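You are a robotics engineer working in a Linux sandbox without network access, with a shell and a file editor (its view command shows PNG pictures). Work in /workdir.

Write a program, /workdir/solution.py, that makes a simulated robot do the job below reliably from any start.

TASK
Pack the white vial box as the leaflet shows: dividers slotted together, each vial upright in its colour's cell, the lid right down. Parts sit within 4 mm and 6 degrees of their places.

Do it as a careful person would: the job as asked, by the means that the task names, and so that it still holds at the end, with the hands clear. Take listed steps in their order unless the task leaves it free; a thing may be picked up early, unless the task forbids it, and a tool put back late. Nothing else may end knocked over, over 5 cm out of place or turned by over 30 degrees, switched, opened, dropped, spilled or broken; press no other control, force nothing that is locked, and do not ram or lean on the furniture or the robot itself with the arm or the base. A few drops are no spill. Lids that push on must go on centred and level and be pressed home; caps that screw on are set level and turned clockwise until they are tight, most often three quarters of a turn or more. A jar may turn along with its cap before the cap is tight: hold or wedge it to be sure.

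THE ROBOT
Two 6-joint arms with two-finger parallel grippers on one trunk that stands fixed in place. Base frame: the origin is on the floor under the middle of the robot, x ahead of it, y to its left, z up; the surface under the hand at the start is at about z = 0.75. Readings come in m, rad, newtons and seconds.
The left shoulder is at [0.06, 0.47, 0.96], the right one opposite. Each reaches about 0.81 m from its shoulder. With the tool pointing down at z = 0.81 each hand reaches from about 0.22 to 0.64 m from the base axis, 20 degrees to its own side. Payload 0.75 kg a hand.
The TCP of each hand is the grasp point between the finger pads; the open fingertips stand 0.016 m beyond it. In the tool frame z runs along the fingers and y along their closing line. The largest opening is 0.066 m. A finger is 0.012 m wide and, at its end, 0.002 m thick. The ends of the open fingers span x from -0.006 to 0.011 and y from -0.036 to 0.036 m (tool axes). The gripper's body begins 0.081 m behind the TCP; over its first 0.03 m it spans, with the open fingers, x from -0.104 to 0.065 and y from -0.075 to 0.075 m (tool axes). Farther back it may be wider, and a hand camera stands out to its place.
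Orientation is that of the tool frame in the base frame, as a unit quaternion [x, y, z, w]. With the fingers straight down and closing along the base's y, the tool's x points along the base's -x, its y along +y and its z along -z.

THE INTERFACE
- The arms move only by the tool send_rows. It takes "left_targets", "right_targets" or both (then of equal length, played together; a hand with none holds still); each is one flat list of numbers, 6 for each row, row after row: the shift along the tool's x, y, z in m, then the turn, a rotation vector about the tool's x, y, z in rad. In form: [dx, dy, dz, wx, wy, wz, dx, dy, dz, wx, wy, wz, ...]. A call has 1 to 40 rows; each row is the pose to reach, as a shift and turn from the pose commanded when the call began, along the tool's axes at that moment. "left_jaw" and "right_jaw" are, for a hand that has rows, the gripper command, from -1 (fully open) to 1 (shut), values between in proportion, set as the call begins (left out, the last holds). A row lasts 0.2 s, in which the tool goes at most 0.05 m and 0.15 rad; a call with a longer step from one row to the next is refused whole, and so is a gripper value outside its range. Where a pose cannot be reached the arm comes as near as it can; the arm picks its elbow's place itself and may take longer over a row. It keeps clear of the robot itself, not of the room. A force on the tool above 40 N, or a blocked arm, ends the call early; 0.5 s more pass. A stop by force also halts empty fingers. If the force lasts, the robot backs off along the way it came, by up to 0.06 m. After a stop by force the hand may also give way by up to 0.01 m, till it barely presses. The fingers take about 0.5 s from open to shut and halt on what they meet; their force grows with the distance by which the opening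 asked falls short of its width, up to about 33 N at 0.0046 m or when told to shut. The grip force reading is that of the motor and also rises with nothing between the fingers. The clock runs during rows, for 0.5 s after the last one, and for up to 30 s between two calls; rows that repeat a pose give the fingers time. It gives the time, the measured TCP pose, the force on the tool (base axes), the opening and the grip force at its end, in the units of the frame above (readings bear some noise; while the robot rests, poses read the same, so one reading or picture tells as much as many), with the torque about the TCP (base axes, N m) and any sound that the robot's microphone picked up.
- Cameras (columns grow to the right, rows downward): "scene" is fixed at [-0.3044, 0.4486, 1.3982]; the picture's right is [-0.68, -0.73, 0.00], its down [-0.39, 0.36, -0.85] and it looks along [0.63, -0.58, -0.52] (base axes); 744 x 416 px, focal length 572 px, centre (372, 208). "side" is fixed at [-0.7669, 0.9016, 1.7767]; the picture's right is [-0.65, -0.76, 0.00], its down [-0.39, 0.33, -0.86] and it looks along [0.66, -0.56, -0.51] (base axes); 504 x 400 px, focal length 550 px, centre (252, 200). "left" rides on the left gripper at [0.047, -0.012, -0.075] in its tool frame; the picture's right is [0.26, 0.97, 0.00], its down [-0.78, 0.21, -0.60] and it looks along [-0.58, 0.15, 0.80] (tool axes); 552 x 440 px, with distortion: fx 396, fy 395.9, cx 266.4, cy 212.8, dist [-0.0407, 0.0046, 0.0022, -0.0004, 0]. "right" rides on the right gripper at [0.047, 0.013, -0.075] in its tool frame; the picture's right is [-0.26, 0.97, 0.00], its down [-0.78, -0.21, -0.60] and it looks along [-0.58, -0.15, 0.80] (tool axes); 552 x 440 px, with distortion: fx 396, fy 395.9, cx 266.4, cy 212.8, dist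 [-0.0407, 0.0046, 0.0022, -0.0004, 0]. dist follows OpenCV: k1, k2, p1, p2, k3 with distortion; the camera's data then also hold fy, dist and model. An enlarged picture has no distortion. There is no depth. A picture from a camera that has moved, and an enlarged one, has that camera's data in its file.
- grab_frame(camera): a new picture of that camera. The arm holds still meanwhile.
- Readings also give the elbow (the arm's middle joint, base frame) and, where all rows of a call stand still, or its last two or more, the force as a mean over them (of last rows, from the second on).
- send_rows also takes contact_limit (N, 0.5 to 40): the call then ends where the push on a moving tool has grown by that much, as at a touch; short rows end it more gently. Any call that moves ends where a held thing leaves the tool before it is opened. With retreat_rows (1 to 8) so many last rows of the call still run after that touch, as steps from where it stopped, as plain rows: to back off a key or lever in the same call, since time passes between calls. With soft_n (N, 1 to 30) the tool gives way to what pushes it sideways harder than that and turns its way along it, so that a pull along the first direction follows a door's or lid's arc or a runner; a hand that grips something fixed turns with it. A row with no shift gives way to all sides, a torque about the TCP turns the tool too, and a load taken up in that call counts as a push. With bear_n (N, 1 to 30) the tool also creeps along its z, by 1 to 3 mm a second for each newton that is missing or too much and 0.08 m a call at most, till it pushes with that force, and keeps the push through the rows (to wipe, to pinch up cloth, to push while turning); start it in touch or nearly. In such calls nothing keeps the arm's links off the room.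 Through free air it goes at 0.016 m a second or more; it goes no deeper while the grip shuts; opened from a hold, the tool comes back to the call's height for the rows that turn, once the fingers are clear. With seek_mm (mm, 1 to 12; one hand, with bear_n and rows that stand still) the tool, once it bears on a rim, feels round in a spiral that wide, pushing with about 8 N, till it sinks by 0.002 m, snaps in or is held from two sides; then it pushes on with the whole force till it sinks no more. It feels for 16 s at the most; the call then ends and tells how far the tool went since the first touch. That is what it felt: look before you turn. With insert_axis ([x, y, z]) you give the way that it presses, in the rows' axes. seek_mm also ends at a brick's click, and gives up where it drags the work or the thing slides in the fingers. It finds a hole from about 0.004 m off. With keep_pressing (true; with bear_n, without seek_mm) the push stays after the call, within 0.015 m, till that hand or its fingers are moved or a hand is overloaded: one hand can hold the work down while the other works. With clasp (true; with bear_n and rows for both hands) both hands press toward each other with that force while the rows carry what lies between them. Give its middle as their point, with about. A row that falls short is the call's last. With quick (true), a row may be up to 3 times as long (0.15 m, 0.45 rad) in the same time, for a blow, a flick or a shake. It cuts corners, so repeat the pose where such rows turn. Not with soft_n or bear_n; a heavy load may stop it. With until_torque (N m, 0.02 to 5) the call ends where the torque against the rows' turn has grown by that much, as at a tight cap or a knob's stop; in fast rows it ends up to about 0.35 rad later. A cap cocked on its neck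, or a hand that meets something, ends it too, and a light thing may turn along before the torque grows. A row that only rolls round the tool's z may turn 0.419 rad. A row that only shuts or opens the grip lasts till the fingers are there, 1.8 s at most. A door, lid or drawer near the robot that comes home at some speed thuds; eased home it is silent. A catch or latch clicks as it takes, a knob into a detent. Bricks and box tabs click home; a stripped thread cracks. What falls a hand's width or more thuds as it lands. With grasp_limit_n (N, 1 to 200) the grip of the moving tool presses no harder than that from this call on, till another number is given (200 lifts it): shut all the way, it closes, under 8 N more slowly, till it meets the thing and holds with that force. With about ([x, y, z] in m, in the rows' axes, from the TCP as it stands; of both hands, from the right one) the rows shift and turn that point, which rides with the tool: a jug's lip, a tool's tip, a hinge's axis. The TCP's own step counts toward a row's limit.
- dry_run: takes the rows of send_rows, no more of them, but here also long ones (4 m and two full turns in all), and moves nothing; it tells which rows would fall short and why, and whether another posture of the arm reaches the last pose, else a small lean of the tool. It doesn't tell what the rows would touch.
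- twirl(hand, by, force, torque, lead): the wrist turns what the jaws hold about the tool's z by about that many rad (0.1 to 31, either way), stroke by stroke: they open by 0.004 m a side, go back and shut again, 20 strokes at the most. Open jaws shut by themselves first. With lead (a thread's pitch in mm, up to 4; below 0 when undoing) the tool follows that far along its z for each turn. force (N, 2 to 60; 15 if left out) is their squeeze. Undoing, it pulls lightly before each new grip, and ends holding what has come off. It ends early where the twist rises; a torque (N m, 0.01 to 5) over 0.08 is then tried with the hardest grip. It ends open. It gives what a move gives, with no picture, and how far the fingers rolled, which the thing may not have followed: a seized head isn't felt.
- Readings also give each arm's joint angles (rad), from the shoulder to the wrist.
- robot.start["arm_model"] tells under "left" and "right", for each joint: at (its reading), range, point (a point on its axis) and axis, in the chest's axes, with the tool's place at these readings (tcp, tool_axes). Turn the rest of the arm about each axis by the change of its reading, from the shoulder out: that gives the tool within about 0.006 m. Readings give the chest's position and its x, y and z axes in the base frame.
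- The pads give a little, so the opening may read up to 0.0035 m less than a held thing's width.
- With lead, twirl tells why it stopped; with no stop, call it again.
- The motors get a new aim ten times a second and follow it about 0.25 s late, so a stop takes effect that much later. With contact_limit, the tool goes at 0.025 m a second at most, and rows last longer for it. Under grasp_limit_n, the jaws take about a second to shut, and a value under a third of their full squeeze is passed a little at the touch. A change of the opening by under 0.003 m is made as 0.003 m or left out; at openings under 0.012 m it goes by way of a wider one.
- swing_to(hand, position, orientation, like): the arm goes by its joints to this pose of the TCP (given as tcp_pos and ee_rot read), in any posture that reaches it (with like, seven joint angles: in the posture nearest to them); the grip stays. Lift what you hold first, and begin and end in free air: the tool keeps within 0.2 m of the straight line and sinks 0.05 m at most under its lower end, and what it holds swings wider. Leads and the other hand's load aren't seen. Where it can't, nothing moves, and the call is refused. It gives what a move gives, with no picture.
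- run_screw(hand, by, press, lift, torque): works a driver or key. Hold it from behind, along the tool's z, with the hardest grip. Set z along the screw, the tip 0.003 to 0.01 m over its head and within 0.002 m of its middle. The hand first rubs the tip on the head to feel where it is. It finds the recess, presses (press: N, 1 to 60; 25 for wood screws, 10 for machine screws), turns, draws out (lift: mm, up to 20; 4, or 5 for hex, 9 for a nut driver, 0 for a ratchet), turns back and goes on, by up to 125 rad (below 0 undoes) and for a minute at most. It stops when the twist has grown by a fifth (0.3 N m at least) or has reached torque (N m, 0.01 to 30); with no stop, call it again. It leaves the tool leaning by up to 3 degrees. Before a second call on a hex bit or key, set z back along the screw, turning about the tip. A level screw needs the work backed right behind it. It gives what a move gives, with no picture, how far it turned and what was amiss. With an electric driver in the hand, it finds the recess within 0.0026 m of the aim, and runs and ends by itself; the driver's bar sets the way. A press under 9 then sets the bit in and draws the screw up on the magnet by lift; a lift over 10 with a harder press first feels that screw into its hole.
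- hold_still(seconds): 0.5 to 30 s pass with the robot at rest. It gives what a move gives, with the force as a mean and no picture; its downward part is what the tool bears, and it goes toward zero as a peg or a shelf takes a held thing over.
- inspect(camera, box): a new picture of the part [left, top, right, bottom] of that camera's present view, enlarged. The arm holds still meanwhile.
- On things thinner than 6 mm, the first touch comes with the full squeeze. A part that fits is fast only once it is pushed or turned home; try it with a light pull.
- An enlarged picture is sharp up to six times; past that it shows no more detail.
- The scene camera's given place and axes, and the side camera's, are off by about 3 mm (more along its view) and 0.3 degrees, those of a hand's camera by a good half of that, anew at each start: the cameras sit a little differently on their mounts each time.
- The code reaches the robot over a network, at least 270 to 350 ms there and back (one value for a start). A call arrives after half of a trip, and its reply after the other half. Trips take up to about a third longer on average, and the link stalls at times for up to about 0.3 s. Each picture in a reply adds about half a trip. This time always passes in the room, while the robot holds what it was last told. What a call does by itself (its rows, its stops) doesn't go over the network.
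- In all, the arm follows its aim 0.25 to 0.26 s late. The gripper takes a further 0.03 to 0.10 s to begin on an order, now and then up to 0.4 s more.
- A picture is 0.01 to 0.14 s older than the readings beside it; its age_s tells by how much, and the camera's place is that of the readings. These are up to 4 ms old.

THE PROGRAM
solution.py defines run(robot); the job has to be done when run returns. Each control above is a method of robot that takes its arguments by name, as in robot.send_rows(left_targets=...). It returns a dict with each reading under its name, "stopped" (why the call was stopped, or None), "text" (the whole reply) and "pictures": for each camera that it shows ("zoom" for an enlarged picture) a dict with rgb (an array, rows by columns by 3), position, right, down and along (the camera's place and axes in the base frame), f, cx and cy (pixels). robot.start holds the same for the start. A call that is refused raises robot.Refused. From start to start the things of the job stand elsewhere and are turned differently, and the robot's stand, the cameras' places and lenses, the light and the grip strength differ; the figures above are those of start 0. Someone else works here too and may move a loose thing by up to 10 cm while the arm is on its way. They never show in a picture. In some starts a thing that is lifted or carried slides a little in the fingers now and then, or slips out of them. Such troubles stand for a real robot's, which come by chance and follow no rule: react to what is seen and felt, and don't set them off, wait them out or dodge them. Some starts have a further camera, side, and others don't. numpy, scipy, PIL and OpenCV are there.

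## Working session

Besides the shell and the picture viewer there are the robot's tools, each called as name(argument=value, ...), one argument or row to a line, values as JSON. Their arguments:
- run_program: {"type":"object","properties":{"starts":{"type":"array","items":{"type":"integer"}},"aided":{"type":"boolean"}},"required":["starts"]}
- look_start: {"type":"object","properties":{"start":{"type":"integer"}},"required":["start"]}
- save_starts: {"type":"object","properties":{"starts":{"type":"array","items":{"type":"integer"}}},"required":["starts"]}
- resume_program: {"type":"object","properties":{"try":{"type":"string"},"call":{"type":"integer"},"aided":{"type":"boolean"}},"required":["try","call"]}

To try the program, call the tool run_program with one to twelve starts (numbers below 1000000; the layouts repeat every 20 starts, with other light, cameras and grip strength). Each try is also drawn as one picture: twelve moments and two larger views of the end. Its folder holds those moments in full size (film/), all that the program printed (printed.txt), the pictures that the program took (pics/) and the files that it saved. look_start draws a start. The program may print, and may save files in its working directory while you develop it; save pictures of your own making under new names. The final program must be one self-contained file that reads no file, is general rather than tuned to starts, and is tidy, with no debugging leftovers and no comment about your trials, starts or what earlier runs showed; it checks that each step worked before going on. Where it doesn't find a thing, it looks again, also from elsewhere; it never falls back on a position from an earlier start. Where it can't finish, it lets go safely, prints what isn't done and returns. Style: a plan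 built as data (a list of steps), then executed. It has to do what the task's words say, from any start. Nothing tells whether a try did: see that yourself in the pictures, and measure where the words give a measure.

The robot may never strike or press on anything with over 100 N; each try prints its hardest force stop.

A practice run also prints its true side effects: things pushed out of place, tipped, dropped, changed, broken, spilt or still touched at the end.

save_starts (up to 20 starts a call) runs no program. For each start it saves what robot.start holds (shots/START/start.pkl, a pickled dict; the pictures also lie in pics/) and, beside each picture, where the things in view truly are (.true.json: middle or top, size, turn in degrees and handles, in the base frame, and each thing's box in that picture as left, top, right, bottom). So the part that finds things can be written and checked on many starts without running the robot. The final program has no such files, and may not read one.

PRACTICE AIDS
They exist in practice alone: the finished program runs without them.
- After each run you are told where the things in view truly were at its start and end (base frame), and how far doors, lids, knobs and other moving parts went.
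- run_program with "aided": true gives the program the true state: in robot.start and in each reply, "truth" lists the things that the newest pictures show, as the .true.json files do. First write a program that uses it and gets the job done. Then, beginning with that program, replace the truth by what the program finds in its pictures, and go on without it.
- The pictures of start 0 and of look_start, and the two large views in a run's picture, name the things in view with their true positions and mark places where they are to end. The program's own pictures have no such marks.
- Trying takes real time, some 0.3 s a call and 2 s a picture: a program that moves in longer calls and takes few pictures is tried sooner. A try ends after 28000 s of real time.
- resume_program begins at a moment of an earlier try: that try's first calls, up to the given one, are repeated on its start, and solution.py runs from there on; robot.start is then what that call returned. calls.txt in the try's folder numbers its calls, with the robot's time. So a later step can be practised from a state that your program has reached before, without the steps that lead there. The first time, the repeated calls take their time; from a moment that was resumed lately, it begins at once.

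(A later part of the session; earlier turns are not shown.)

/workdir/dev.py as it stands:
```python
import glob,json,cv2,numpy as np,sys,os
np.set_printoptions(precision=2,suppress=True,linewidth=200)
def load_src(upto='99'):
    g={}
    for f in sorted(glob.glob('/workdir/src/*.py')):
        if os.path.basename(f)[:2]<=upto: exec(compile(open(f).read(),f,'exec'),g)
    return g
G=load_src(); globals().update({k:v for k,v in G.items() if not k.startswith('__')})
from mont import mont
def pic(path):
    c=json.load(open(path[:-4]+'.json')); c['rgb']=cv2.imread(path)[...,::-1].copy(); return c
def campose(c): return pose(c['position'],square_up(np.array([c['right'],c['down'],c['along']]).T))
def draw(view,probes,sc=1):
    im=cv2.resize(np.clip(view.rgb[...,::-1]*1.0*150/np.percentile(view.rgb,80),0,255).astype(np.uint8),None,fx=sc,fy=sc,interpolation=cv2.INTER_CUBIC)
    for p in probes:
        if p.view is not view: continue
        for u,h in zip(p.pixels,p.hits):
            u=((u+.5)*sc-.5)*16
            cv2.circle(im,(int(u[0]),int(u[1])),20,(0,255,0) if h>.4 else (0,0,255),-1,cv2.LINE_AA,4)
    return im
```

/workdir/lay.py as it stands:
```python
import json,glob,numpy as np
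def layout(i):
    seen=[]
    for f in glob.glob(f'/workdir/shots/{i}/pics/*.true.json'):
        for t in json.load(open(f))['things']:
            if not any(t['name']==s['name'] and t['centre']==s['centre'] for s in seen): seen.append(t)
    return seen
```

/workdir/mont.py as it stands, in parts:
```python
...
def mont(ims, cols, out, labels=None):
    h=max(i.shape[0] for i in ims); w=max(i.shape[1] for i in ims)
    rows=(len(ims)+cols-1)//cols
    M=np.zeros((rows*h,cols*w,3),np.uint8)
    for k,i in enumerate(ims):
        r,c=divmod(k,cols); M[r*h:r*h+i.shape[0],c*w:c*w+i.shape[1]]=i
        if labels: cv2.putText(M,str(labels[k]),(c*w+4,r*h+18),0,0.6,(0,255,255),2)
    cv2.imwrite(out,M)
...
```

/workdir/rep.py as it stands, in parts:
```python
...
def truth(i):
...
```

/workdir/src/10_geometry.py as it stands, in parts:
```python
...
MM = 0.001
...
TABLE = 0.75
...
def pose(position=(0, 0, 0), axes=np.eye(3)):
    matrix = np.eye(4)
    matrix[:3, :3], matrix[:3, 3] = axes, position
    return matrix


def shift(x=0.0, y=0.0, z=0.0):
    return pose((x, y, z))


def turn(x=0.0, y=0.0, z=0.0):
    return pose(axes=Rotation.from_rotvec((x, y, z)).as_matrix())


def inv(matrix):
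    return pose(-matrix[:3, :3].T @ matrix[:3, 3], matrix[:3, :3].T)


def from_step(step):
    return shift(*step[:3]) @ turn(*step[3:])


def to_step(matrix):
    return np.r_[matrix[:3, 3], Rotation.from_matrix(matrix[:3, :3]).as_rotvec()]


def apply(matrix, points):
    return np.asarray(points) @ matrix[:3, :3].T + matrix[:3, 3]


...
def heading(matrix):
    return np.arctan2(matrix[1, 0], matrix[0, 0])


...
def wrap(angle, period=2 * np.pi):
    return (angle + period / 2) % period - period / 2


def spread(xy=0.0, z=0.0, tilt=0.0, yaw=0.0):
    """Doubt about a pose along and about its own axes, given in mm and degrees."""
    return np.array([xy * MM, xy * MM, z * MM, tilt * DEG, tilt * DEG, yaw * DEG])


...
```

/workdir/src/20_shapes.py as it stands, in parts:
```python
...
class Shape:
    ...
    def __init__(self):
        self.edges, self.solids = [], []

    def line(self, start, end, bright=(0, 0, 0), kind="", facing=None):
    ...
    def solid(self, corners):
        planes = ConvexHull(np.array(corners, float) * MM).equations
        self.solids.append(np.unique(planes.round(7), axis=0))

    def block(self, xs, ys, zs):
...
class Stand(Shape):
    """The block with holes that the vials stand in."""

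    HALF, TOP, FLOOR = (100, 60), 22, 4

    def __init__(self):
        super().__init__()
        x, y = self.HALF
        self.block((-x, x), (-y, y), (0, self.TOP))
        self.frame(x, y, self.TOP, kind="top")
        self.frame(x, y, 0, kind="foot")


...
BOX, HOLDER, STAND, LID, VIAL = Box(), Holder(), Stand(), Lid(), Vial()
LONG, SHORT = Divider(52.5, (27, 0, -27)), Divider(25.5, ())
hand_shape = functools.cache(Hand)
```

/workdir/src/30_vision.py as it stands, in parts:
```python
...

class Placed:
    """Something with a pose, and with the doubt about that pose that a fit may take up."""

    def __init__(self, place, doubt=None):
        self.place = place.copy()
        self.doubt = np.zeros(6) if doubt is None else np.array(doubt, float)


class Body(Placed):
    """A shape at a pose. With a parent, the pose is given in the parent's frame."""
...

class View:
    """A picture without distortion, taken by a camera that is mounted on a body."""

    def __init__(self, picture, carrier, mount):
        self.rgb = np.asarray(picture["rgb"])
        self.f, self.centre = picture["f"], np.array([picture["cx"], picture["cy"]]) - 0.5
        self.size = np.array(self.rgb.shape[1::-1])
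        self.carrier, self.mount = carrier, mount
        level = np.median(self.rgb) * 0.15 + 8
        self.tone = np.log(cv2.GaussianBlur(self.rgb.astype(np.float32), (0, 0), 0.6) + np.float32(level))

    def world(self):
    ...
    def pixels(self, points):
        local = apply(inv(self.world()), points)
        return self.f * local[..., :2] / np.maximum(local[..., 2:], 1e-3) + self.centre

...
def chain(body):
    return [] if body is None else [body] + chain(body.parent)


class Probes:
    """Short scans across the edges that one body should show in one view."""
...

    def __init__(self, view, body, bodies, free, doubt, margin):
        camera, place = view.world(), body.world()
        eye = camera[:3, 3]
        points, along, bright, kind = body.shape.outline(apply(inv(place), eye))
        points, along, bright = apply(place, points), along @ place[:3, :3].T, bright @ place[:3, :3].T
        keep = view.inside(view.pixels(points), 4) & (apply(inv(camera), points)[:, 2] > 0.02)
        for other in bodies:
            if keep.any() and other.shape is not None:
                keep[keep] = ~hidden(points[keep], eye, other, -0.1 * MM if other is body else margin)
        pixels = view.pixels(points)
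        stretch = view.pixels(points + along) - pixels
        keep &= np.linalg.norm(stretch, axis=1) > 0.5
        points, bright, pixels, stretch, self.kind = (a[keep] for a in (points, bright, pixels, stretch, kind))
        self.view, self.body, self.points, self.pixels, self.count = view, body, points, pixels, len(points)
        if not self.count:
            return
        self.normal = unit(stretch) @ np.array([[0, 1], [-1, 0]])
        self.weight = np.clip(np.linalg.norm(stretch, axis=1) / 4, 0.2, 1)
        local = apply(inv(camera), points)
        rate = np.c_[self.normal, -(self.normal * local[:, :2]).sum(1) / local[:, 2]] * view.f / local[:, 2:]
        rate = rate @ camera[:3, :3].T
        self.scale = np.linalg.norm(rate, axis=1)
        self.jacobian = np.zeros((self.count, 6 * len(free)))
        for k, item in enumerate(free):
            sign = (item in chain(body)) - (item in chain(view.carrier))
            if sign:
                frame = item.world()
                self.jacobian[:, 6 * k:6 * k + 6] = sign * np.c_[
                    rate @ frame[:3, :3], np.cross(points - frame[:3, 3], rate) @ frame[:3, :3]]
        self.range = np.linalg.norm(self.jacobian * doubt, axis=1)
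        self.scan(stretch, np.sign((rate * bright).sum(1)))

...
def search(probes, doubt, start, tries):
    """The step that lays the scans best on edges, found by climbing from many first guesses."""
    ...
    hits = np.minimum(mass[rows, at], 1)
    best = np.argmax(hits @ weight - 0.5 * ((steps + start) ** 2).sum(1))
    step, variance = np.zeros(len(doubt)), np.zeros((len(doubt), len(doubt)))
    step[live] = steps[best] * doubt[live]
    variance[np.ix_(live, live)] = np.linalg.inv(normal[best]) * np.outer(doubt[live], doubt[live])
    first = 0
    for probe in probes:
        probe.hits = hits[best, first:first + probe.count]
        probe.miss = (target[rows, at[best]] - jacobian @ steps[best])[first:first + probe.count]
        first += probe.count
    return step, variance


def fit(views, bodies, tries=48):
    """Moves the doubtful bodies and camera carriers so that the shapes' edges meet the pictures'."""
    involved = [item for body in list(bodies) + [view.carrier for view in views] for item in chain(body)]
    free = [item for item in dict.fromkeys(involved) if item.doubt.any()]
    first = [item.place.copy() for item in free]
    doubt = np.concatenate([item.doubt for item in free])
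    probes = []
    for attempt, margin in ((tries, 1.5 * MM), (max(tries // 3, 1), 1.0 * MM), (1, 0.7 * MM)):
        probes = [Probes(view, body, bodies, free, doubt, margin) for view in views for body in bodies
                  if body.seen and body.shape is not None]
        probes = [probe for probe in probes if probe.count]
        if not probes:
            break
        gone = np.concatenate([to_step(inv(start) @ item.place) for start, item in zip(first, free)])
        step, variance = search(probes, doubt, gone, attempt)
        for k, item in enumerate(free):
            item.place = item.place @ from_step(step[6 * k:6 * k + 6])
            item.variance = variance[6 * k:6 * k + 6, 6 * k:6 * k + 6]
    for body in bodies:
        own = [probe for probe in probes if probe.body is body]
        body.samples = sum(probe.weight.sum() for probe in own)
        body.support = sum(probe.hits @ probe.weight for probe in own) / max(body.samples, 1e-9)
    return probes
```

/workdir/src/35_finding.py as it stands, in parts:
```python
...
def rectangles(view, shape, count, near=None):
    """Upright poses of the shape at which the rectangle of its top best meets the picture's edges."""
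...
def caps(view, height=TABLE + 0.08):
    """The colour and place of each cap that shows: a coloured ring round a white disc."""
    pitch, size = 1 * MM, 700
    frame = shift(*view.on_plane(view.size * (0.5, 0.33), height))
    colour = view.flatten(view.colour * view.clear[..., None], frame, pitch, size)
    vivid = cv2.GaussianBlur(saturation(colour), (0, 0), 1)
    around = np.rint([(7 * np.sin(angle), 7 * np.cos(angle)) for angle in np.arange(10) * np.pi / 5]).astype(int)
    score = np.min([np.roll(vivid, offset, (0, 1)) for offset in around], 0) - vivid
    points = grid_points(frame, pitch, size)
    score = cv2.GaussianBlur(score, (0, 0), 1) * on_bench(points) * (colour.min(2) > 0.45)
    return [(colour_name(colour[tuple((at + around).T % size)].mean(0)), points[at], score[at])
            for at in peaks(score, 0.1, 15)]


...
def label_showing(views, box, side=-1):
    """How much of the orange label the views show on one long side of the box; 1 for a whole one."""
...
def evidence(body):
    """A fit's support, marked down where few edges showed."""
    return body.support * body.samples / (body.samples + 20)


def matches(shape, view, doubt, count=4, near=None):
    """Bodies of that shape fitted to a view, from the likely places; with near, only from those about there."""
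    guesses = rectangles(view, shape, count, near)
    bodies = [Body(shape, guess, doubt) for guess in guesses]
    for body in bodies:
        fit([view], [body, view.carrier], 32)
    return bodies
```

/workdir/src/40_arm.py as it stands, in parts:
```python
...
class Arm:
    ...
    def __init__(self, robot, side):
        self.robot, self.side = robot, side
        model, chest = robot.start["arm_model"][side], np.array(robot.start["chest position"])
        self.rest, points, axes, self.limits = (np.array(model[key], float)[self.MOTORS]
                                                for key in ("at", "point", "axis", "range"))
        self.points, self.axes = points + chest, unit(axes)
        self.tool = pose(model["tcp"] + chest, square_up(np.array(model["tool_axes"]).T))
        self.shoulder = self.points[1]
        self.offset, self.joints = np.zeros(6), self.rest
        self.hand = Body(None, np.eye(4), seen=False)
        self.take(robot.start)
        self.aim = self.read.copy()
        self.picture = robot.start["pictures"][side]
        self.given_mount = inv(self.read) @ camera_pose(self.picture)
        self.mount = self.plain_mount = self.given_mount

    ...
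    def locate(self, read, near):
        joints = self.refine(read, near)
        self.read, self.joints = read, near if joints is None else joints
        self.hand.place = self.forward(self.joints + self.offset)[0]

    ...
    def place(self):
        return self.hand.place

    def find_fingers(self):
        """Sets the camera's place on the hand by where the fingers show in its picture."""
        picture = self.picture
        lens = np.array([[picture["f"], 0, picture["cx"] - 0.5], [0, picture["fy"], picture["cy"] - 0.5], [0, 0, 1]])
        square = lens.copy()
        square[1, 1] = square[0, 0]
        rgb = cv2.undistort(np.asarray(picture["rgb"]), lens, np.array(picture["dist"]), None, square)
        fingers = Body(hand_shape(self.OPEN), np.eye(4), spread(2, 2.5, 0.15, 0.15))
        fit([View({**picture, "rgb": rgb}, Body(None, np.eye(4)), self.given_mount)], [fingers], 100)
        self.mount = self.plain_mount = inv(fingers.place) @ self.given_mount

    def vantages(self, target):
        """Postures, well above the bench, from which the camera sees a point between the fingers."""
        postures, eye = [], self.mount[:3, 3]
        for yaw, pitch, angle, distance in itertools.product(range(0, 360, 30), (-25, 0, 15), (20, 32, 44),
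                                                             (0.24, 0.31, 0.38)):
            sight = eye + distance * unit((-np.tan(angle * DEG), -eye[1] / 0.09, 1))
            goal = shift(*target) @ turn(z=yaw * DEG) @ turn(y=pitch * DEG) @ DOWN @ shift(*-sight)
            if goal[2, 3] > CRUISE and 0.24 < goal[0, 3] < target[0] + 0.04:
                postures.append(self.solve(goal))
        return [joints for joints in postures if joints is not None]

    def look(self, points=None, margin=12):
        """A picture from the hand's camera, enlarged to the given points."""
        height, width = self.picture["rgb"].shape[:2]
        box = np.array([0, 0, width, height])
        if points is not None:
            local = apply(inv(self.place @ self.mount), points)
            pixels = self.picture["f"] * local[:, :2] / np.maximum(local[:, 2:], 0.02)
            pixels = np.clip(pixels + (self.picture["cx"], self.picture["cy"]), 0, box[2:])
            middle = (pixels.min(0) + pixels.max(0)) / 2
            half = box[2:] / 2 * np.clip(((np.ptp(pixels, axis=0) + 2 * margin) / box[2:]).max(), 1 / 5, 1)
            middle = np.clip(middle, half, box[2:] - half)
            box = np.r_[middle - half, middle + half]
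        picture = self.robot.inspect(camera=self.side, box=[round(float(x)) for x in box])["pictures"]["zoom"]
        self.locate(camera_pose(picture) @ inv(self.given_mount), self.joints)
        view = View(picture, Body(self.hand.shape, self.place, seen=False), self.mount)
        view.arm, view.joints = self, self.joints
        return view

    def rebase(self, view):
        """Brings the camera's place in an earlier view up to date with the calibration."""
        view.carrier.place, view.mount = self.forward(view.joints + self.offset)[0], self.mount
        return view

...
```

View /workdir/v/a.png

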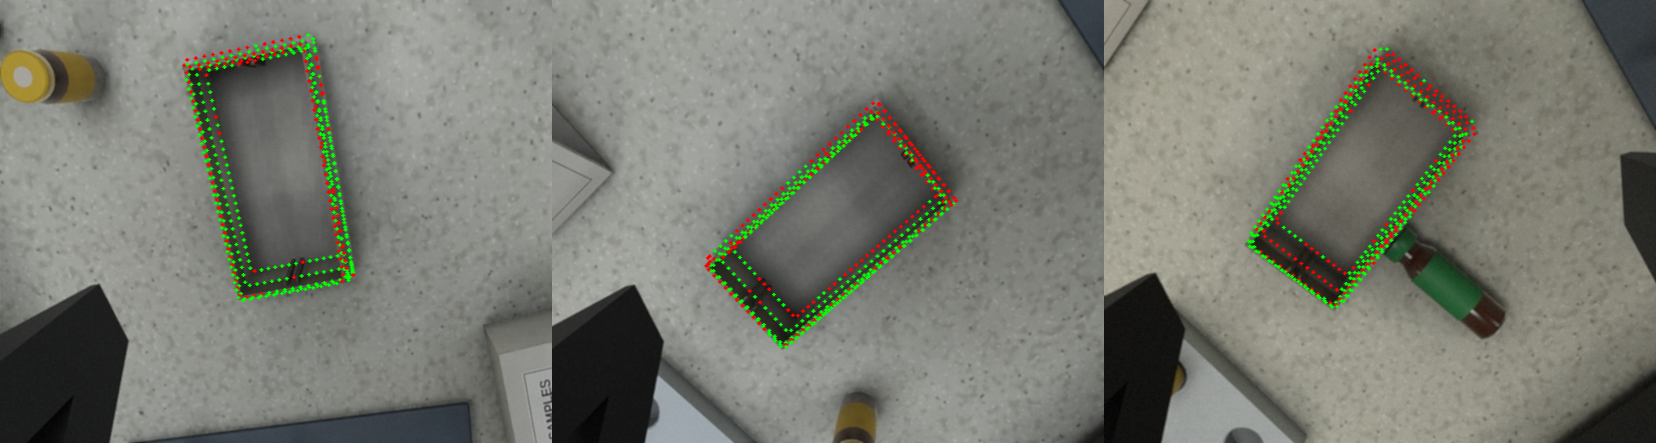

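```bash
cd /workdir && cp -r src v/src_old && python3 - <<'EOF'
s=open('src/30_vision.py').read()
a=s.index('class Placed:'); b=s.index('class View:')
s=s[:a]+'''class Body:
    """A shape at a pose. With a parent, the pose is given in the parent's frame."""

    def __init__(self, shape, place, parent=None, colour=None):
        self.shape, self.place, self.parent, self.colour = shape, place.copy(), parent, colour
        self.support, self.samples, self.variance = 0.0, 0, np.eye(6)

    def world(self):
        return self.place if self.parent is None else self.parent.world() @ self.place

    def attach(self, parent):
        """From now on it moves with the parent, or with None stands by itself."""
        self.place, self.parent = self.world() if parent is None else inv(parent.world()) @ self.world(), parent

    def corners(self):
        return apply(self.world(), self.shape.corners)

    def middle(self):
        return self.corners().mean(0)


'''+s[b:]
s=s.replace('''    """A picture without distortion, taken by a camera that is mounted on a body."""

    def __init__(self, picture, carrier, mount):''','''    """A picture without distortion, taken by a camera that is mounted on a hand."""

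    def __init__(self, picture, hand, mount):''').replace('self.carrier, self.mount = carrier, mount','self.hand, self.mount = hand, mount').replace('self.carrier','self.hand')
s=s.replace('def __init__(self, view, body, bodies, free, doubt, margin):','def __init__(self, view, body, hiding, free, doubt, margin):')
s=s.replace('''        for other in bodies:
            if keep.any() and other.shape is not None:''','''        for other in hiding:
            if keep.any() and other.shape is not None:''')
s=s.replace('''            sign = (item in chain(body)) - (item in chain(view.carrier))
            if sign:
                frame = item.world()
                self.jacobian[:, 6 * k:6 * k + 6] = sign * np.c_[
                    rate @ frame[:3, :3], np.cross(points - frame[:3, 3], rate) @ frame[:3, :3]]
''','''            if item in chain(body):
                axes, origin = item.world()[:3, :3], item.world()[:3, 3]
                self.jacobian[:, 6 * k:6 * k + 6] = np.c_[rate @ axes, np.cross(points - origin, rate) @ axes]
''').replace('        self.scale = np.linalg.norm(rate, axis=1)\n','')
a=s.index('def fit(')
s=s[:a]+'''def fit(views, doubts, seen=(), hiding=(), tries=48):
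    """Moves each body within its doubt so that its edges, and those of the seen bodies, meet the pictures'."""
    free, seen = list(doubts), list(dict.fromkeys([*doubts, *seen]))
    first, doubt = [body.place.copy() for body in free], np.concatenate(list(doubts.values()))
    probes = []
    for attempts, margin in ((tries, 1.5 * MM), (max(tries // 3, 1), 1.0 * MM), (1, 0.7 * MM)):
        probes = [Probes(view, body, dict.fromkeys([view.hand, *seen, *hiding]), free, doubt, margin)
                  for view in views for body in seen]
        probes = [probe for probe in probes if probe.count]
        if not probes:
            break
        gone = np.concatenate([to_step(inv(start) @ body.place) for start, body in zip(first, free)])
        step, variance = search(probes, doubt, gone, attempts)
        for k, body in enumerate(free):
            body.place = body.place @ from_step(step[6 * k:6 * k + 6])
            body.variance = variance[6 * k:6 * k + 6, 6 * k:6 * k + 6]
    for body in seen:
        own = [probe for probe in probes if probe.body is body]
        body.samples = sum(probe.weight.sum() for probe in own)
        body.support = sum(probe.hits @ probe.weight for probe in own) / max(body.samples, 1e-9)
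    return probes
'''
s=s.replace('''        probe.miss = (target[rows, at[best]] - jacobian @ steps[best])[first:first + probe.count]
''','')
open('src/30_vision.py','w').write(s)

s=open('src/20_shapes.py').read()
s=s.replace('''        self.edges, self.solids = [], []
''','''        self.edges, self.solids, self.span = [], [], np.zeros((2, 3))
''').replace('''        planes = ConvexHull(np.array(corners, float) * MM).equations
        self.solids.append(np.unique(planes.round(7), axis=0))
''','''        hull = ConvexHull(np.array(corners, float) * MM)
        self.solids.append(np.unique(hull.equations.round(7), axis=0))
        self.span = np.array([np.minimum(self.span[0], hull.min_bound), np.maximum(self.span[1], hull.max_bound)])
        self.corners = np.array(list(itertools.product(*self.span.T)))
''')
s=s.replace('''    HALF, TOP, FLOOR = (100, 60), 22, 4
''','''    HALF, TOP, FLOOR = (100, 60), 22, 4
    HOLES = np.array(list(itertools.product((-75, -25, 25, 75), (-32, 32)))) * MM
''')
open('src/20_shapes.py','w').write(s)

s=open('src/40_arm.py').read()
s=s.replace('self.hand = Body(None, np.eye(4), seen=False)','self.hand = Body(None, np.eye(4))')
s=s.replace('''        fingers = Body(hand_shape(self.OPEN), np.eye(4), spread(2, 2.5, 0.15, 0.15))
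        fit([View({**picture, "rgb": rgb}, Body(None, np.eye(4)), self.given_mount)], [fingers], 100)
''','''        view = View({**picture, "rgb": rgb}, Body(None, np.eye(4)), self.given_mount)
        fingers = Body(hand_shape(self.OPEN), np.eye(4))
        fit([view], {fingers: spread(2, 2.5, 0.15, 0.15)}, tries=100)
''').replace('Body(self.hand.shape, self.place, seen=False)','Body(self.hand.shape, self.place)').replace('view.carrier.place','view.hand.place')
s=s.replace('''        for yaw, pitch, angle, distance in itertools.product(range(0, 360, 30), (-25, 0, 15), (20, 32, 44),
                                                             (0.24, 0.31, 0.38)):
''','''        slants = ((-25, 20), (-25, 32), (-12, 20), (-12, 40), (0, 30), (0, 44), (12, 44))
        for yaw, (pitch, angle), distance in itertools.product(range(0, 360, 30), slants, (0.26, 0.32, 0.38)):
''').replace('from which the camera sees a point between the fingers','from which the camera sees a point aslant between the fingers')
open('src/40_arm.py','w').write(s)

s=open('src/35_finding.py').read()
a=s.index('def matches(')
s=s[:a]+'''def matches(shape, view, doubt, count=3, near=None):
    """Bodies of that shape fitted to a view from the likely places; with near, only from those about there."""
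    bodies = [Body(shape, guess) for guess in rectangles(view, shape, count, near)]
    for body in bodies:
        fit([view], {body: doubt}, tries=32)
    return bodies
'''
open('src/35_finding.py','w').write(s)
EOF
cat > src/45_calibration.py <<'EOF'


class Calibration:
    """Works out the arms' joint offsets from views of level things that stay where they are."""

    DOUBT = np.array([15, 8, 8, 45, 20, 25, 4, 4, 4]) / 1000    # rad: six joints, then the camera's turn

    def __init__(self, arms):
        self.arms, self.sightings = list(arms), {}
        self.found = np.zeros((len(self.arms), 9))

    def add(self, view, landmark):
        """Takes up a view in which the landmark may lie some centimetres from where it is expected."""
        guesses = matches(landmark.shape, view, spread(4, 10, 3, 3), 2, landmark.place)
        if guesses and self.sight(view, landmark, max(guesses, key=evidence).place):
            self.solve()

    def sight(self, view, landmark, guess):
        body = Body(landmark.shape, guess)
        fit([view], {body: spread(2, 3, 1, 1)}, tries=32)
        if body.support > 0.5 and body.samples > 50:
            root = np.linalg.inv(np.linalg.cholesky(body.variance + np.diag(spread(0.2, 0.2, 0.05, 0.05) ** 2)))
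            self.sightings[view] = landmark, inv(view.world()) @ body.place, root
        return view in self.sightings

    def polish(self):
        """Fits each view again from where the landmark now should be, and drops those that disagree."""
        for view, (landmark, _, _) in list(self.sightings.items()):
            self.sight(view, landmark, landmark.place)
        while self.sightings and max((misses := self.solve()).values()) > 2.5:
            del self.sightings[max(misses, key=misses.get)]

    def count(self, arm, landmark):
        return sum(view.arm is arm and sighting[0] is landmark for view, sighting in self.sightings.items())

    def solve(self):
        """Updates the arms and the landmarks, and tells how badly each view still fits."""
        landmarks = list(dict.fromkeys(sighting[0] for sighting in self.sightings.values()))

        def misses(guess):
            self.found = guess[:self.found.size].reshape(self.found.shape)
            for arm, found in zip(self.arms, self.found * self.DOUBT):
                arm.offset, arm.mount = found[:6], turn(*found[6:]) @ arm.plain_mount
            for landmark, (x, y, yaw) in zip(landmarks, guess[self.found.size:].reshape(-1, 3)):
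                landmark.place = shift(x, y, TABLE) @ turn(z=yaw)
            return np.concatenate([self.found.ravel()] + [
                root @ to_step(inv(view.arm.rebase(view).world() @ seen) @ landmark.place)
                for view, (landmark, seen, root) in self.sightings.items()])

        first = np.r_[self.found.ravel(), np.ravel([(*mark.place[:2, 3], heading(mark.place)) for mark in landmarks])]
        left = misses(least_squares(misses, first, x_scale="jac", max_nfev=15).x)[self.found.size:]
        for arm in self.arms:
            arm.locate(arm.read, arm.joints)
        return dict(zip(self.sightings, np.sqrt((left.reshape(-1, 6) ** 2).mean(1))))
EOF
cat > t.py <<'EOF'
from rep import *
import time,sys
S=spread(1,1,1,1)
def err(T,b):
    e=to_step(inv(T)@b.place)/S; return f'{np.hypot(*e[:2]):.0f},{wrap(e[5],180):.0f}'
for i in map(int,sys.argv[1:]):
    A,V=views(i); T=truth(i); t=time.time(); C=Calibration(A.values()); D=spread(4,10,3,3)
    out=[]
    def best(shape,vs,bonus):
        c=[(evidence(b)+bonus(v,b),v,b) for v in vs for b in matches(shape,v,D,3)]
        c.sort(key=lambda x:-x[0]); out.append(' '.join(f'{s:.2f}:{err(T["box" if shape is BOX else "stand"],b)}' for s,v,b in c[:4])); return c[0][2]
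    def holes(v,b):
        p=np.array([c[1] for c in caps(v)]).reshape(-1,3); d=np.linalg.norm(apply(inv(b.place),p)[:,None,:2]-STAND.HOLES,axis=2)
        return .08*(d.min(1)<.012).sum()
    box=best(BOX,[V[k] for k in(1,6,11)],lambda v,b:.3*min(1,label_showing([v],b,1)+label_showing([v],b,-1)))
    for k in(2,3,4,5): C.add(V[k],box)
    C.polish()
    stand=best(STAND,[V[k] for k in(0,10,11)],holes)
    for k in(13,14,15,12): C.add(A['L'].rebase(V[k]),box if k==12 else stand)
    C.polish()
    print(i,round(time.time()-t,1),*out,np.array(list(C.solve().values())),err(T['box'],box),err(T['stand'],stand),sep=' | ',flush=True)
    pickle.dump((C.found,box.place,stand.place),open(f'v/cal{i}.pkl','wb'))
EOF
cat > par.sh <<'EOF'
export OPENBLAS_NUM_THREADS=1; (python3 $1 0 1 2 3 4 5 6 7 8 9 > v/o1.txt 2>&1 &  python3 $1 10 11 12 13 14 15 16 17 18 19 > v/o2.txt 2>&1; wait); cat v/o1.txt v/o2.txt
EOF
sh par.sh t.py
```

```text
0 | 13.4 | 0.64:23,3 0.47:235,-23 0.38:198,-16 0.38:208,68 | 1.06:13,0 0.46:254,6 0.43:196,6 0.42:476,-1 | [0.47 0.89 0.66 0.8  0.18 0.43 0.32 0.78] | 2,-0 | 3,-0
1 | 11.7 | 0.78:5,2 0.77:5,1 0.71:4,1 0.48:180,-11 | 0.51:202,-8 0.49:214,-7 0.48:237,-7 0.48:217,-9 | [1.   0.71 0.57 0.62 0.4  0.5  0.32] | 8,0 | 194,-3
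2 | 14.2 | 0.69:19,0 0.67:20,-1 0.61:18,1 0.58:19,-0 | 1.13:34,-4 1.05:34,-5 0.49:243,-18 0.46:209,-16 | [1.01 0.85 0.87 0.91 0.98 0.74 1.11 0.78] | 12,-1 | 12,-1
3 | 13.3 | 0.70:23,0 0.63:15,-1 0.43:204,1 0.40:193,2 | 1.06:24,-0 1.03:22,-1 0.59:40,90 0.50:70,89 | [0.72 0.2  0.55 0.42 0.42 0.24 0.96] | 2,0 | 4,-0
4 | 14.1 | 0.77:19,2 0.45:215,18 0.45:192,18 0.44:191,17 | 1.14:32,0 1.07:36,2 0.58:68,89 0.58:24,-90 | [0.48 0.69 1.1  0.78 0.41 0.28 0.32 0.96] | 2,-0 | 1,-0
5 | 13.0 | 0.82:18,2 0.77:19,2 0.43:22,3 0.33:28,2 | 0.57:74,-89 0.49:222,9 0.47:427,2 0.46:235,8 | [1.05 0.71 0.96 1.57 0.29] | 5,-0 | 79,-89
6 | 15.1 | 0.91:25,-1 0.85:21,-2 0.52:181,-17 0.48:175,-16 | 1.13:20,0 1.12:20,0 0.91:20,-0 0.52:424,1 | [0.86 0.91 0.98 1.31 0.49 0.45 0.6  0.98] | 8,2 | 6,1
7 | 12.3 | 0.78:23,-3 0.78:22,-2 0.74:21,-1 0.47:196,-11 | 1.07:21,-3 1.04:21,-3 0.49:77,87 0.44:225,-9 | [0.23 0.58 0.63 1.   0.42 0.44 0.48 0.33] | 5,1 | 4,1
8 | 11.3 | 0.88:17,-1 0.86:15,1 0.82:15,-0 0.81:17,0 | 1.12:13,-2 0.54:69,88 0.52:63,87 0.51:421,-3 | [0.61 1.09 0.83 0.72 0.63 0.44 0.45 0.56] | 10,1 | 7,1
9 | 12.2 | 0.71:29,-1 0.71:29,-1 0.37:234,50 0.36:225,-68 | 1.07:15,-6 1.04:18,-5 0.53:227,-15 0.44:247,-15 | [1.11 0.86 1.53 1.08 0.99 0.67 0.78 0.82] | 4,0 | 3,-0
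10 | 13.2 | 0.72:15,-0 0.44:189,19 0.43:216,18 0.32:236,-36 | 1.14:12,-0 1.06:13,-1 0.99:9,-1 0.49:218,-9 | [0.93 1.51 1.1  1.39 0.28 0.28 0.37 0.4 ] | 5,0 | 6,-0
11 | 13.0 | 0.87:21,0 0.76:35,5 0.64:22,-0 0.43:140,10 | 1.14:21,1 0.81:18,1 0.51:316,-5 0.50:77,-88 | [0.72 0.87 0.92 0.81 0.54 0.69 0.52 0.51] | 7,0 | 6,0
12 | 13.9 | 0.82:20,3 0.70:21,5 0.43:190,7 0.43:180,7 | 1.11:25,4 0.94:24,5 0.77:27,4 0.51:197,3 | [0.5  0.67 0.93 1.27 0.45 0.32 0.41] | 3,-0 | 2,-0
13 | 12.6 | 0.81:10,1 0.81:12,2 0.46:183,-6 0.46:207,-6 | 1.09:19,2 0.46:215,1 0.45:219,3 0.45:165,1 | [0.99 0.65 0.8  1.14 0.41 0.93 0.26 0.38] | 4,-0 | 4,-0
14 | 13.8 | 0.71:19,-1 0.70:19,-1 0.67:18,-0 0.42:227,0 | 1.11:19,-2 1.02:19,-2 0.46:256,-2 0.44:241,-6 | [0.56 0.93 0.84 1.26 0.9  0.78 0.3  0.75] | 3,0 | 2,0
15 | 12.9 | 0.72:14,0 0.66:15,-1 0.66:13,1 0.60:11,-0 | 1.27:16,1 0.49:448,2 0.48:390,-88 0.46:439,2 | [0.75 0.69 0.74 0.7  0.56 0.66 0.25 0.38] | 3,0 | 3,-0
16 | 15.4 | 0.75:7,2 0.45:205,-12 0.44:187,-12 0.34:344,-15 | 1.16:10,2 1.06:15,1 1.03:4,2 0.55:71,-88 | [0.52 0.33 0.53 0.72 0.69 0.64 0.37 0.7 ] | 2,1 | 0,0
17 | 13.0 | 0.81:26,-3 0.79:25,-4 0.48:206,-8 0.46:211,-7 | 1.14:6,0 0.59:60,90 0.58:60,90 0.53:235,5 | [0.56 0.8  1.17 1.63 0.28 0.31 0.3  0.27] | 6,-1 | 4,-1
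18 | 15.0 | 0.83:35,-2 0.81:38,-2 0.73:38,-2 0.71:35,-1 | 1.09:10,0 0.98:9,1 0.49:408,-87 0.47:212,-7 | [1.86 1.26 1.68 1.75 0.88 0.66 0.77 1.33] | 12,0 | 8,1
19 | 12.7 | 0.59:9,-3 0.56:12,-4 0.54:8,-2 0.46:214,-13 | 1.16:15,1 1.00:13,2 0.50:196,8 0.49:237,6 | [0.45 0.46 0.87 0.4  0.5  0.44 0.33] | 3,-0 | 3,-1
```

```bash
cd /workdir && cat >> src/35_finding.py <<'EOF'


def stands(view):
    """Stands fitted to a view from the poses that put the most caps over holes, each with that count."""
    points = np.array([point for _, point in caps(view)]).reshape(-1, 3)
    guesses = {}
    for (a, b), hole in itertools.product(itertools.combinations(points, 2), STAND.HOLES):
        if abs(np.linalg.norm(b - a) - 0.05) < 0.006:
            place = shift(*a[:2], TABLE) @ turn(z=np.arctan2(*(b - a)[1::-1])) @ shift(*-hole)
            misses = np.linalg.norm(apply(inv(place), points)[:, None, :2] - STAND.HOLES, axis=2).min(1)
            guesses[tuple(np.rint(place[:2, 3] / 0.01))] = (np.clip(1.5 - misses / 0.01, 0, 1).sum(), place)
    found = [(Body(STAND, place), count) for count, place in sorted(guesses.values(), key=lambda g: -g[0])[:4]]
    for body, _ in found:
        fit([view], {body: spread(4, 10, 3, 3)}, tries=32)
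    return found
EOF
python3 - <<'EOF'
s=open('/workdir/src/35_finding.py').read()
s=s.replace('.mean(0)), points[at], score[at])','.mean(0)), points[at])')
open('/workdir/src/35_finding.py','w').write(s)
EOF
cat > t.py <<'EOF'
from rep import *
import time,sys
S=spread(1,1,1,1)
def err(T,b):
    e=to_step(inv(T)@b.place)/S; return f'{np.hypot(*e[:2]):.0f},{wrap(e[5],180):.0f}'
for i in map(int,sys.argv[1:]):
    A,V=views(i); T=truth(i); t=time.time(); C=Calibration(A.values())
    out=[]
    c=sorted([(evidence(b)+.08*n,b) for k in(0,10,11) for b,n in stands(V[k])],key=lambda x:-x[0])
    out.append(' '.join(f'{s:.2f}:{err(T["stand"],b)}' for s,b in c[:5])); stand=c[0][1]
    box=Body(BOX,pickle.load(open(f'v/cal{i}.pkl','rb'))[1])
    for k in(2,3,4,5,13,14,15,12): C.add(V[k].arm.rebase(V[k]),box if k<13 else stand)
    C.polish()
    print(i,round(time.time()-t,1),*out,np.array(list(C.solve().values())),sep=' | ',flush=True)
    pickle.dump((C.found,box.place,stand.place),open(f'v/cal{i}.pkl','wb'))
EOF
sh par.sh t.py | cut -c1-150
cat >> rep.py <<'EOF'
def calibrated(i):
    A,V=views(i); found,box,stand=pickle.load(open(f'/workdir/v/cal{i}.pkl','rb'))
    for a,f in zip(A.values(),found*Calibration.DOUBT): a.offset,a.mount=f[:6],turn(*f[6:])@a.plain_mount
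    return A,[v.arm.rebase(v) for v in V],Body(BOX,box),Body(STAND,stand)
S=spread(1,1,1,1)
def err(T,b):
    e=to_step(inv(T)@b.world())/S; return f'{np.hypot(*e[:2]):.0f},{wrap(e[5],180):.0f}'
EOF
```

```text
0 | 4.2 | 1.11:12,0 1.07:13,0 0.88:63,0 0.81:63,0 0.78:38,1 | [0.48 0.9  0.62 0.78 0.17 0.43 0.31 0.77]
1 | 4.2 | 1.20:17,-2 1.19:16,-2 1.05:13,-3 0.89:60,-2 0.89:55,-2 | [1.07 0.72 0.59 0.59 0.17 0.45 0.28 0.43]
2 | 4.1 | 1.13:34,-4 1.10:31,-5 1.09:31,-5 0.89:76,-5 0.87:74,-5 | [1.05 0.82 1.41 1.02 0.96 0.73 1.11 0.78]
3 | 4.4 | 1.09:24,-0 1.09:21,-1 0.81:37,-0 0.76:38,0 0.74:69,-0 | [1.08 0.73 1.14 1.11 0.39 0.39 0.23 0.88]
4 | 4.2 | 1.14:32,0 1.06:32,1 0.83:69,1 0.83:73,1 0.80:39,2 | [0.49 0.68 1.1  0.78 0.41 0.28 0.32 0.96]
5 | 3.6 | 1.10:31,1 0.88:77,1 0.76:26,1 0.59:128,1 | [1.01 0.75 0.97 1.61 0.38 0.27 0.51]
6 | 4.1 | 1.12:20,0 0.90:19,-0 0.81:65,0 0.78:43,0 0.76:46,-0 | [0.86 0.91 0.98 1.31 0.49 0.46 0.6  0.97]
7 | 4.5 | 1.09:21,-3 1.05:21,-3 0.82:37,-3 0.78:69,-3 0.73:30,-3 | [0.23 0.58 0.62 1.   0.42 0.44 0.48 0.32]
8 | 4.0 | 1.11:13,-2 0.91:57,-2 0.76:45,-3 0.65:105,-3 | [0.74 1.17 0.64 0.68 0.69 0.89 0.51 1.11]
9 | 4.4 | 1.11:15,-6 1.07:18,-6 0.85:39,-5 0.83:64,-5 0.81:61,-5 | [1.11 0.87 1.53 1.09 0.99 0.67 0.78 0.83]
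10 | 4.3 | 1.14:11,-0 1.07:13,-1 0.99:8,-1 0.83:60,-0 0.82:41,-0 | [0.94 1.48 1.12 1.29 0.27 0.28 0.37 0.4 ]
11 | 4.2 | 1.15:21,1 0.85:33,1 0.84:22,1 0.82:18,1 0.81:66,1 | [0.72 0.87 0.92 0.82 0.54 0.69 0.52 0.51]
12 | 4.5 | 1.11:25,4 1.11:25,4 0.94:24,5 0.89:72,4 0.78:28,4 | [0.5  0.6  0.93 1.26 0.44 0.32 0.4 ]
13 | 4.1 | 1.09:19,2 1.05:15,2 0.85:58,2 0.82:44,1 0.78:62,1 | [1.01 0.66 0.84 1.18 0.41 0.93 0.26 0.38]
14 | 4.1 | 1.11:19,-2 1.02:19,-2 0.79:67,-1 0.76:33,-2 0.75:35,-2 | [0.36 1.99 0.95 1.38 0.86 0.8  0.36 0.85]
15 | 4.1 | 1.20:16,1 0.97:14,1 0.90:56,1 0.84:48,1 0.75:44,1 | [0.71 0.69 0.8  0.68 0.56 0.67 0.25 0.39]
16 | 4.4 | 1.16:10,1 1.16:10,1 1.06:15,1 1.03:4,2 0.84:47,1 | [0.52 0.34 0.47 0.71 0.69 0.64 0.37 0.69]
17 | 4.2 | 1.15:6,-0 1.14:6,0 0.88:49,-0 0.88:52,0 0.82:51,-0 | [0.57 0.81 1.16 1.59 0.26 0.29 0.3  0.27]
18 | 4.3 | 1.10:10,0 0.98:8,0 0.84:60,1 0.83:44,0 0.79:55,0 | [1.9  1.3  1.71 1.82 0.88 0.65 0.77 1.31]
19 | 4.4 | 1.16:15,1 1.02:12,2 0.80:47,2 0.76:57,1 0.74:51,2 | [0.41 0.42 0.82 0.4  0.5  0.44 0.33]
```

```bash
cd /workdir && cat > t2.py <<'EOF'
from rep import *
import time,sys
for i in map(int,sys.argv[1:]):
    A,V,box,stand=calibrated(i); T=truth(i); t=time.time(); out=[]
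    for shape,name,D in((HOLDER,'holder',spread(3,1,.3,2)),(LID,'lid',spread(3,4,4,2))):
        c=sorted([(evidence(b),k,b) for k in(1,6,7,8) for b in matches(shape,V[k],D,3)],key=lambda x:-x[0])
        out.append(' '.join(f'{s:.2f}/{k}:{err(T[name],b)}' for s,k,b in c[:4]))
    cnt=np.zeros(8,int); bad=[]
    for k in(0,1,6,8,10,11):
        for col,p in caps(V[k]):
            d=[np.linalg.norm((p-c)[:2]) if n==col else 9 for n,c in T['vials']]
            if min(d)<.022: cnt[np.argmin(d)]+=1
            else: bad.append((k,col,p[:2].round(2)))
    print(i,round(time.time()-t,1),*out,cnt,bad,sep=' | ',flush=True)
EOF
sh par.sh t2.py
```

```text
0 | 10.9 | 0.47/6:2,-1 0.39/8:3,-1 0.38/6:33,-1 0.38/8:33,-1 | 0.69/7:3,-0 0.66/7:3,0 0.63/8:2,-0 0.61/6:3,-1 | [2 2 3 1 1 2 1 3] | []
1 | 9.9 | 0.45/6:5,-0 0.45/8:5,-0 0.40/7:5,-0 0.34/7:35,-0 | 0.54/8:6,-0 0.50/7:7,-0 0.48/6:7,-0 0.41/7:164,-60 | [2 1 2 1 2 2 2 2] | []
2 | 9.9 | 0.55/6:10,-0 0.48/8:9,-0 0.41/6:50,-0 0.39/8:49,-0 | 0.45/7:11,-1 0.44/8:10,-0 0.44/7:218,29 0.42/6:211,28 | [2 3 3 2 0 2 1 3] | []
3 | 12.5 | 0.56/1:2,1 0.53/1:39,1 0.48/6:2,1 0.38/6:38,1 | 0.51/7:1,0 0.50/6:1,1 0.49/1:1,0 0.46/6:1,-2 | [2 2 3 2 0 3 2 3] | []
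4 | 11.3 | 0.57/1:2,-0 0.48/1:34,-0 0.47/6:2,-0 0.44/8:38,-0 | 0.62/7:1,-0 0.60/7:3,-1 0.57/6:1,-0 0.54/8:1,-0 | [2 2 3 2 2 3 2 3] | []
5 | 11.7 | 0.53/6:6,-1 0.52/8:5,-1 0.45/7:5,-1 0.43/6:19,89 | 0.56/7:7,-1 0.53/8:5,-1 0.50/6:8,-1 0.42/6:175,-79 | [1 1 2 3 1 2 1 1] | []
6 | 11.1 | 0.49/6:13,1 0.49/8:11,1 0.41/7:46,1 0.39/7:12,1 | 0.62/7:15,2 0.57/8:16,1 0.55/6:16,2 0.46/1:277,-53 | [2 1 2 1 1 3 2 2] | []
7 | 10.7 | 0.48/1:7,1 0.48/1:42,1 0.43/1:16,1 0.43/6:7,1 | 0.67/7:8,1 0.62/6:8,1 0.60/7:8,0 0.59/7:5,1 | [2 2 2 1 2 2 2 3] | []
8 | 11.1 | 0.59/6:12,1 0.50/8:10,1 0.48/6:66,1 0.47/6:40,1 | 0.40/1:276,33 0.39/6:273,34 0.36/7:270,33 0.34/7:245,35 | [1 2 1 2 1 2 2 1] | []
9 | 8.9 | 0.59/1:5,-1 0.50/6:4,-1 0.46/1:42,-1 0.44/8:4,-1 | 0.58/7:3,-1 0.55/8:5,-1 0.54/6:4,-1 0.50/1:5,-0 | [2 2 2 1 0 1 2 3] | []
10 | 9.7 | 0.50/8:6,0 0.48/8:36,0 0.45/8:22,1 0.45/6:6,0 | 0.55/6:5,0 0.53/7:5,-0 0.50/1:5,0 0.38/7:17,-1 | [1 3 3 2 2 2 2 3] | []
11 | 14.9 | 0.54/8:8,0 0.49/6:9,0 0.48/8:13,-90 0.45/1:8,0 | 0.51/6:11,1 0.47/1:11,1 0.44/1:185,49 0.41/7:13,2 | [3 2 2 2 2 1 2 2] | []
12 | 11.6 | 0.47/6:4,-0 0.46/1:4,-0 0.45/8:4,-0 0.38/7:34,-0 | 0.54/8:5,-0 0.53/7:5,-0 0.51/6:6,-0 0.49/1:7,-1 | [2 2 2 1 0 2 2 1] | []
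13 | 13.3 | 0.49/6:3,-0 0.44/8:3,0 0.38/7:3,-0 0.35/7:35,-0 | 0.59/7:3,0 0.53/6:5,0 0.53/7:1,0 0.52/8:5,-0 | [2 1 1 1 3 2 2 2] | []
14 | 10.8 | 0.51/6:4,-0 0.43/8:4,-0 0.39/8:35,-0 0.32/7:4,-0 | 0.55/7:3,0 0.55/7:6,0 0.51/8:3,0 0.51/8:5,1 | [2 3 3 1 2 1 1 2] | []
15 | 9.2 | 0.50/6:6,0 0.45/8:6,0 0.43/1:478,4 0.43/6:45,0 | 0.53/8:6,-0 0.52/7:5,-0 0.47/6:6,-0 0.41/8:8,0 | [1 3 2 2 1 2 1 3] | []
16 | 13.3 | 0.52/1:3,1 0.40/1:37,1 0.39/6:40,1 0.39/6:3,1 | 0.63/7:2,0 0.57/7:2,-1 0.53/6:4,0 0.51/8:4,1 | [2 3 3 2 0 1 2 3] | []
17 | 11.4 | 0.55/1:10,-1 0.46/6:9,-1 0.43/1:23,-1 0.42/1:43,-1 | 0.55/7:11,-1 0.52/8:10,-1 0.50/8:13,-1 0.48/7:13,-3 | [2 2 2 2 1 3 2 2] | []
18 | 10.5 | 0.51/6:47,1 0.48/6:12,1 0.43/8:48,1 0.42/8:12,1 | 0.63/7:13,1 0.61/8:14,1 0.54/8:10,0 0.36/1:213,66 | [1 2 3 2 3 2 1 3] | []
19 | 11.4 | 0.49/6:3,-1 0.39/6:17,-1 0.38/8:37,-1 0.37/6:38,-1 | 0.44/8:4,-1 0.40/8:149,-13 0.37/7:5,-1 0.36/1:206,2 | [2 3 3 1 0 1 1 2] | []
```

```bash
cd /workdir && cat > t2.py <<'EOF'
from rep import *
import time,sys
for i in map(int,sys.argv[1:]):
    A,V,box,stand=calibrated(i); T=truth(i); t=time.time(); out=[]
    vs=[V[k] for k in(1,6,7,8)]
    for shape,name,D,flips in((HOLDER,'holder',spread(3,.5,.2,2),(0,np.pi)),(LID,'lid',spread(3,4,4,2),(0,))):
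        G=[]
        for v in vs:
            for g in rectangles(v,shape,2 if shape is HOLDER else 3):
                if not any(np.linalg.norm((g-o)[:2,3])<.006 and abs(wrap(heading(g)-heading(o),np.pi))<.1 for o in G): G.append(g)
        c=[]
        for g in G:
            for fl in flips:
                b=Body(shape,g@turn(z=fl)); kids=[Body(LONG if k==0 else SHORT,shift(x*MM,y*MM,.005),b) for k,(x,y,_) in enumerate(HOLDER.SEATS)] if shape is HOLDER else []
                fit(vs,{b:D},kids,tries=16); al=[b]+kids
                c.append((sum(k.support*k.samples for k in al)/(sum(k.samples for k in al)+20),b))
        c.sort(key=lambda x:-x[0])
        out.append(' '.join(f'{s:.2f}/{b.samples:.0f}:{err(T[name],b)}' for s,b in c[:4]))
    print(i,round(time.time()-t,1),*out,sep=' | ',flush=True)
EOF
sh par.sh t2.py
```

```text
0 | 14.8 | 0.66/344:3,-1 0.35/326:33,-1 0.35/323:2,-1 0.30/310:35,-1 | 0.67/339:3,-0 0.66/334:3,-0 0.49/335:13,0 0.45/336:13,0
1 | 14.3 | 0.67/346:5,-0 0.33/318:5,-0 0.27/261:100,-1 0.26/317:33,-0 | 0.57/326:6,-0 0.56/326:5,-0 0.39/266:164,-60 0.38/316:162,-72
2 | 14.7 | 0.60/323:9,-0 0.33/277:10,-1 0.32/84:488,-88 0.29/261:49,-0 | 0.47/253:11,-1 0.38/256:1,-0 0.37/321:217,30 0.36/349:186,14
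3 | 16.0 | 0.75/335:2,1 0.35/321:2,1 0.28/332:39,1 0.25/300:99,1 | 0.56/299:2,1 0.55/306:1,-0 0.43/319:14,0 0.41/142:214,-5
4 | 16.4 | 0.80/351:1,-0 0.43/359:5,-1 0.38/325:1,-0 0.38/325:1,-0 | 0.65/332:1,-0 0.64/332:2,-1 0.48/334:16,-1 0.44/180:221,-2
5 | 16.7 | 0.74/309:5,-1 0.41/267:5,-1 0.39/93:468,-9 0.36/85:466,-9 | 0.56/293:8,-1 0.44/303:179,-81 0.43/302:179,-82 0.39/284:19,-1
6 | 15.9 | 0.65/326:12,1 0.29/301:11,1 0.28/261:105,2 0.22/173:301,89 | 0.61/247:14,1 0.60/247:14,1 0.41/254:14,1 0.39/329:208,-68
7 | 12.7 | 0.78/299:7,1 0.43/316:14,1 0.34/305:7,1 0.34/326:42,1 | 0.68/315:7,1 0.68/316:7,1 0.67/315:7,0 0.35/255:181,68
8 | 14.6 | 0.68/278:11,1 0.32/242:11,1 0.28/100:501,-66 0.27/218:39,1 | 0.40/313:276,32 0.38/314:278,33 0.36/312:275,30 0.35/328:266,34
9 | 13.1 | 0.75/370:4,-1 0.38/335:4,-1 0.30/332:53,-1 0.29/282:103,-0 | 0.64/364:3,-1 0.42/360:8,-1 0.39/297:147,-28 0.38/270:203,-50
10 | 12.4 | 0.70/361:6,0 0.33/327:6,0 0.32/207:112,1 0.29/321:35,0 | 0.62/306:8,-0 0.60/306:8,0 0.43/322:21,0 0.37/149:154,57
11 | 18.2 | 0.83/325:9,0 0.36/284:9,0 0.27/303:30,-90 0.23/320:28,-90 | 0.59/207:9,1 0.48/208:12,0 0.42/93:185,49 0.30/340:156,46
12 | 15.9 | 0.74/353:4,-0 0.33/329:4,-0 0.26/300:34,-0 0.23/294:45,-0 | 0.60/351:6,-1 0.43/179:255,12 0.40/356:13,-1 0.36/225:155,16
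13 | 19.2 | 0.76/347:3,-0 0.35/313:3,-0 0.26/304:37,0 0.24/188:243,-2 | 0.64/293:2,0 0.64/293:3,0 0.39/289:10,0 0.38/218:294,-23
14 | 15.9 | 0.74/349:4,-0 0.36/309:4,-0 0.34/304:35,-0 0.29/313:44,-0 | 0.59/261:6,0 0.58/261:5,0 0.37/333:173,-52 0.37/328:180,-53
15 | 12.8 | 0.67/328:5,0 0.36/85:478,4 0.33/287:6,0 0.31/108:478,4 | 0.58/289:5,-0 0.45/273:9,0 0.39/296:10,-0 0.35/318:185,66
16 | 15.7 | 0.79/295:3,1 0.79/296:3,1 0.34/297:3,1 0.33/277:17,1 | 0.63/337:4,1 0.62/330:3,1 0.61/329:2,0 0.44/159:246,-7
17 | 12.8 | 0.84/364:10,-1 0.38/340:10,-1 0.27/312:40,-1 0.23/367:17,89 | 0.58/322:12,-1 0.56/316:13,-2 0.39/118:309,21 0.39/325:21,-0
18 | 12.9 | 0.78/299:12,0 0.38/92:484,83 0.37/107:475,-6 0.37/276:47,1 | 0.69/271:13,1 0.52/274:2,1 0.39/342:195,66 0.39/339:218,66
19 | 14.0 | 0.65/333:3,-1 0.35/312:3,-1 0.33/296:20,-1 0.31/310:14,-1 | 0.54/330:5,-1 0.35/357:148,-13 0.35/333:142,-6 0.35/340:156,-7
```

```bash
cd /workdir && cat > t3.py <<'EOF'
from rep import *
ims=[]
for i in(8,2):
    A,V,box,stand=calibrated(i); T=truth(i); vs=[V[k] for k in(6,7,8)]
    b=Body(LID,T['lid']); fit(vs,{b:spread(10,4,4,2)},tries=200); pr=fit(vs,{b:spread(3,4,4,2)}); print(b.support,b.samples)
    for v in vs:
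        u=v.pixels(b.middle()).astype(int); im=draw(v,pr,3); im=cv2.copyMakeBorder(im,240,240,240,240,0); u=np.clip(u,0,v.size-1)*3
        ims.append(im[u[1]:u[1]+480,u[0]:u[0]+480])
mont(ims,3,'v/a.png')
EOF
python3 t3.py
```

```text
0.37275125980541063 145.25418528282387
0.5127987323208162 252.5381285527241
```

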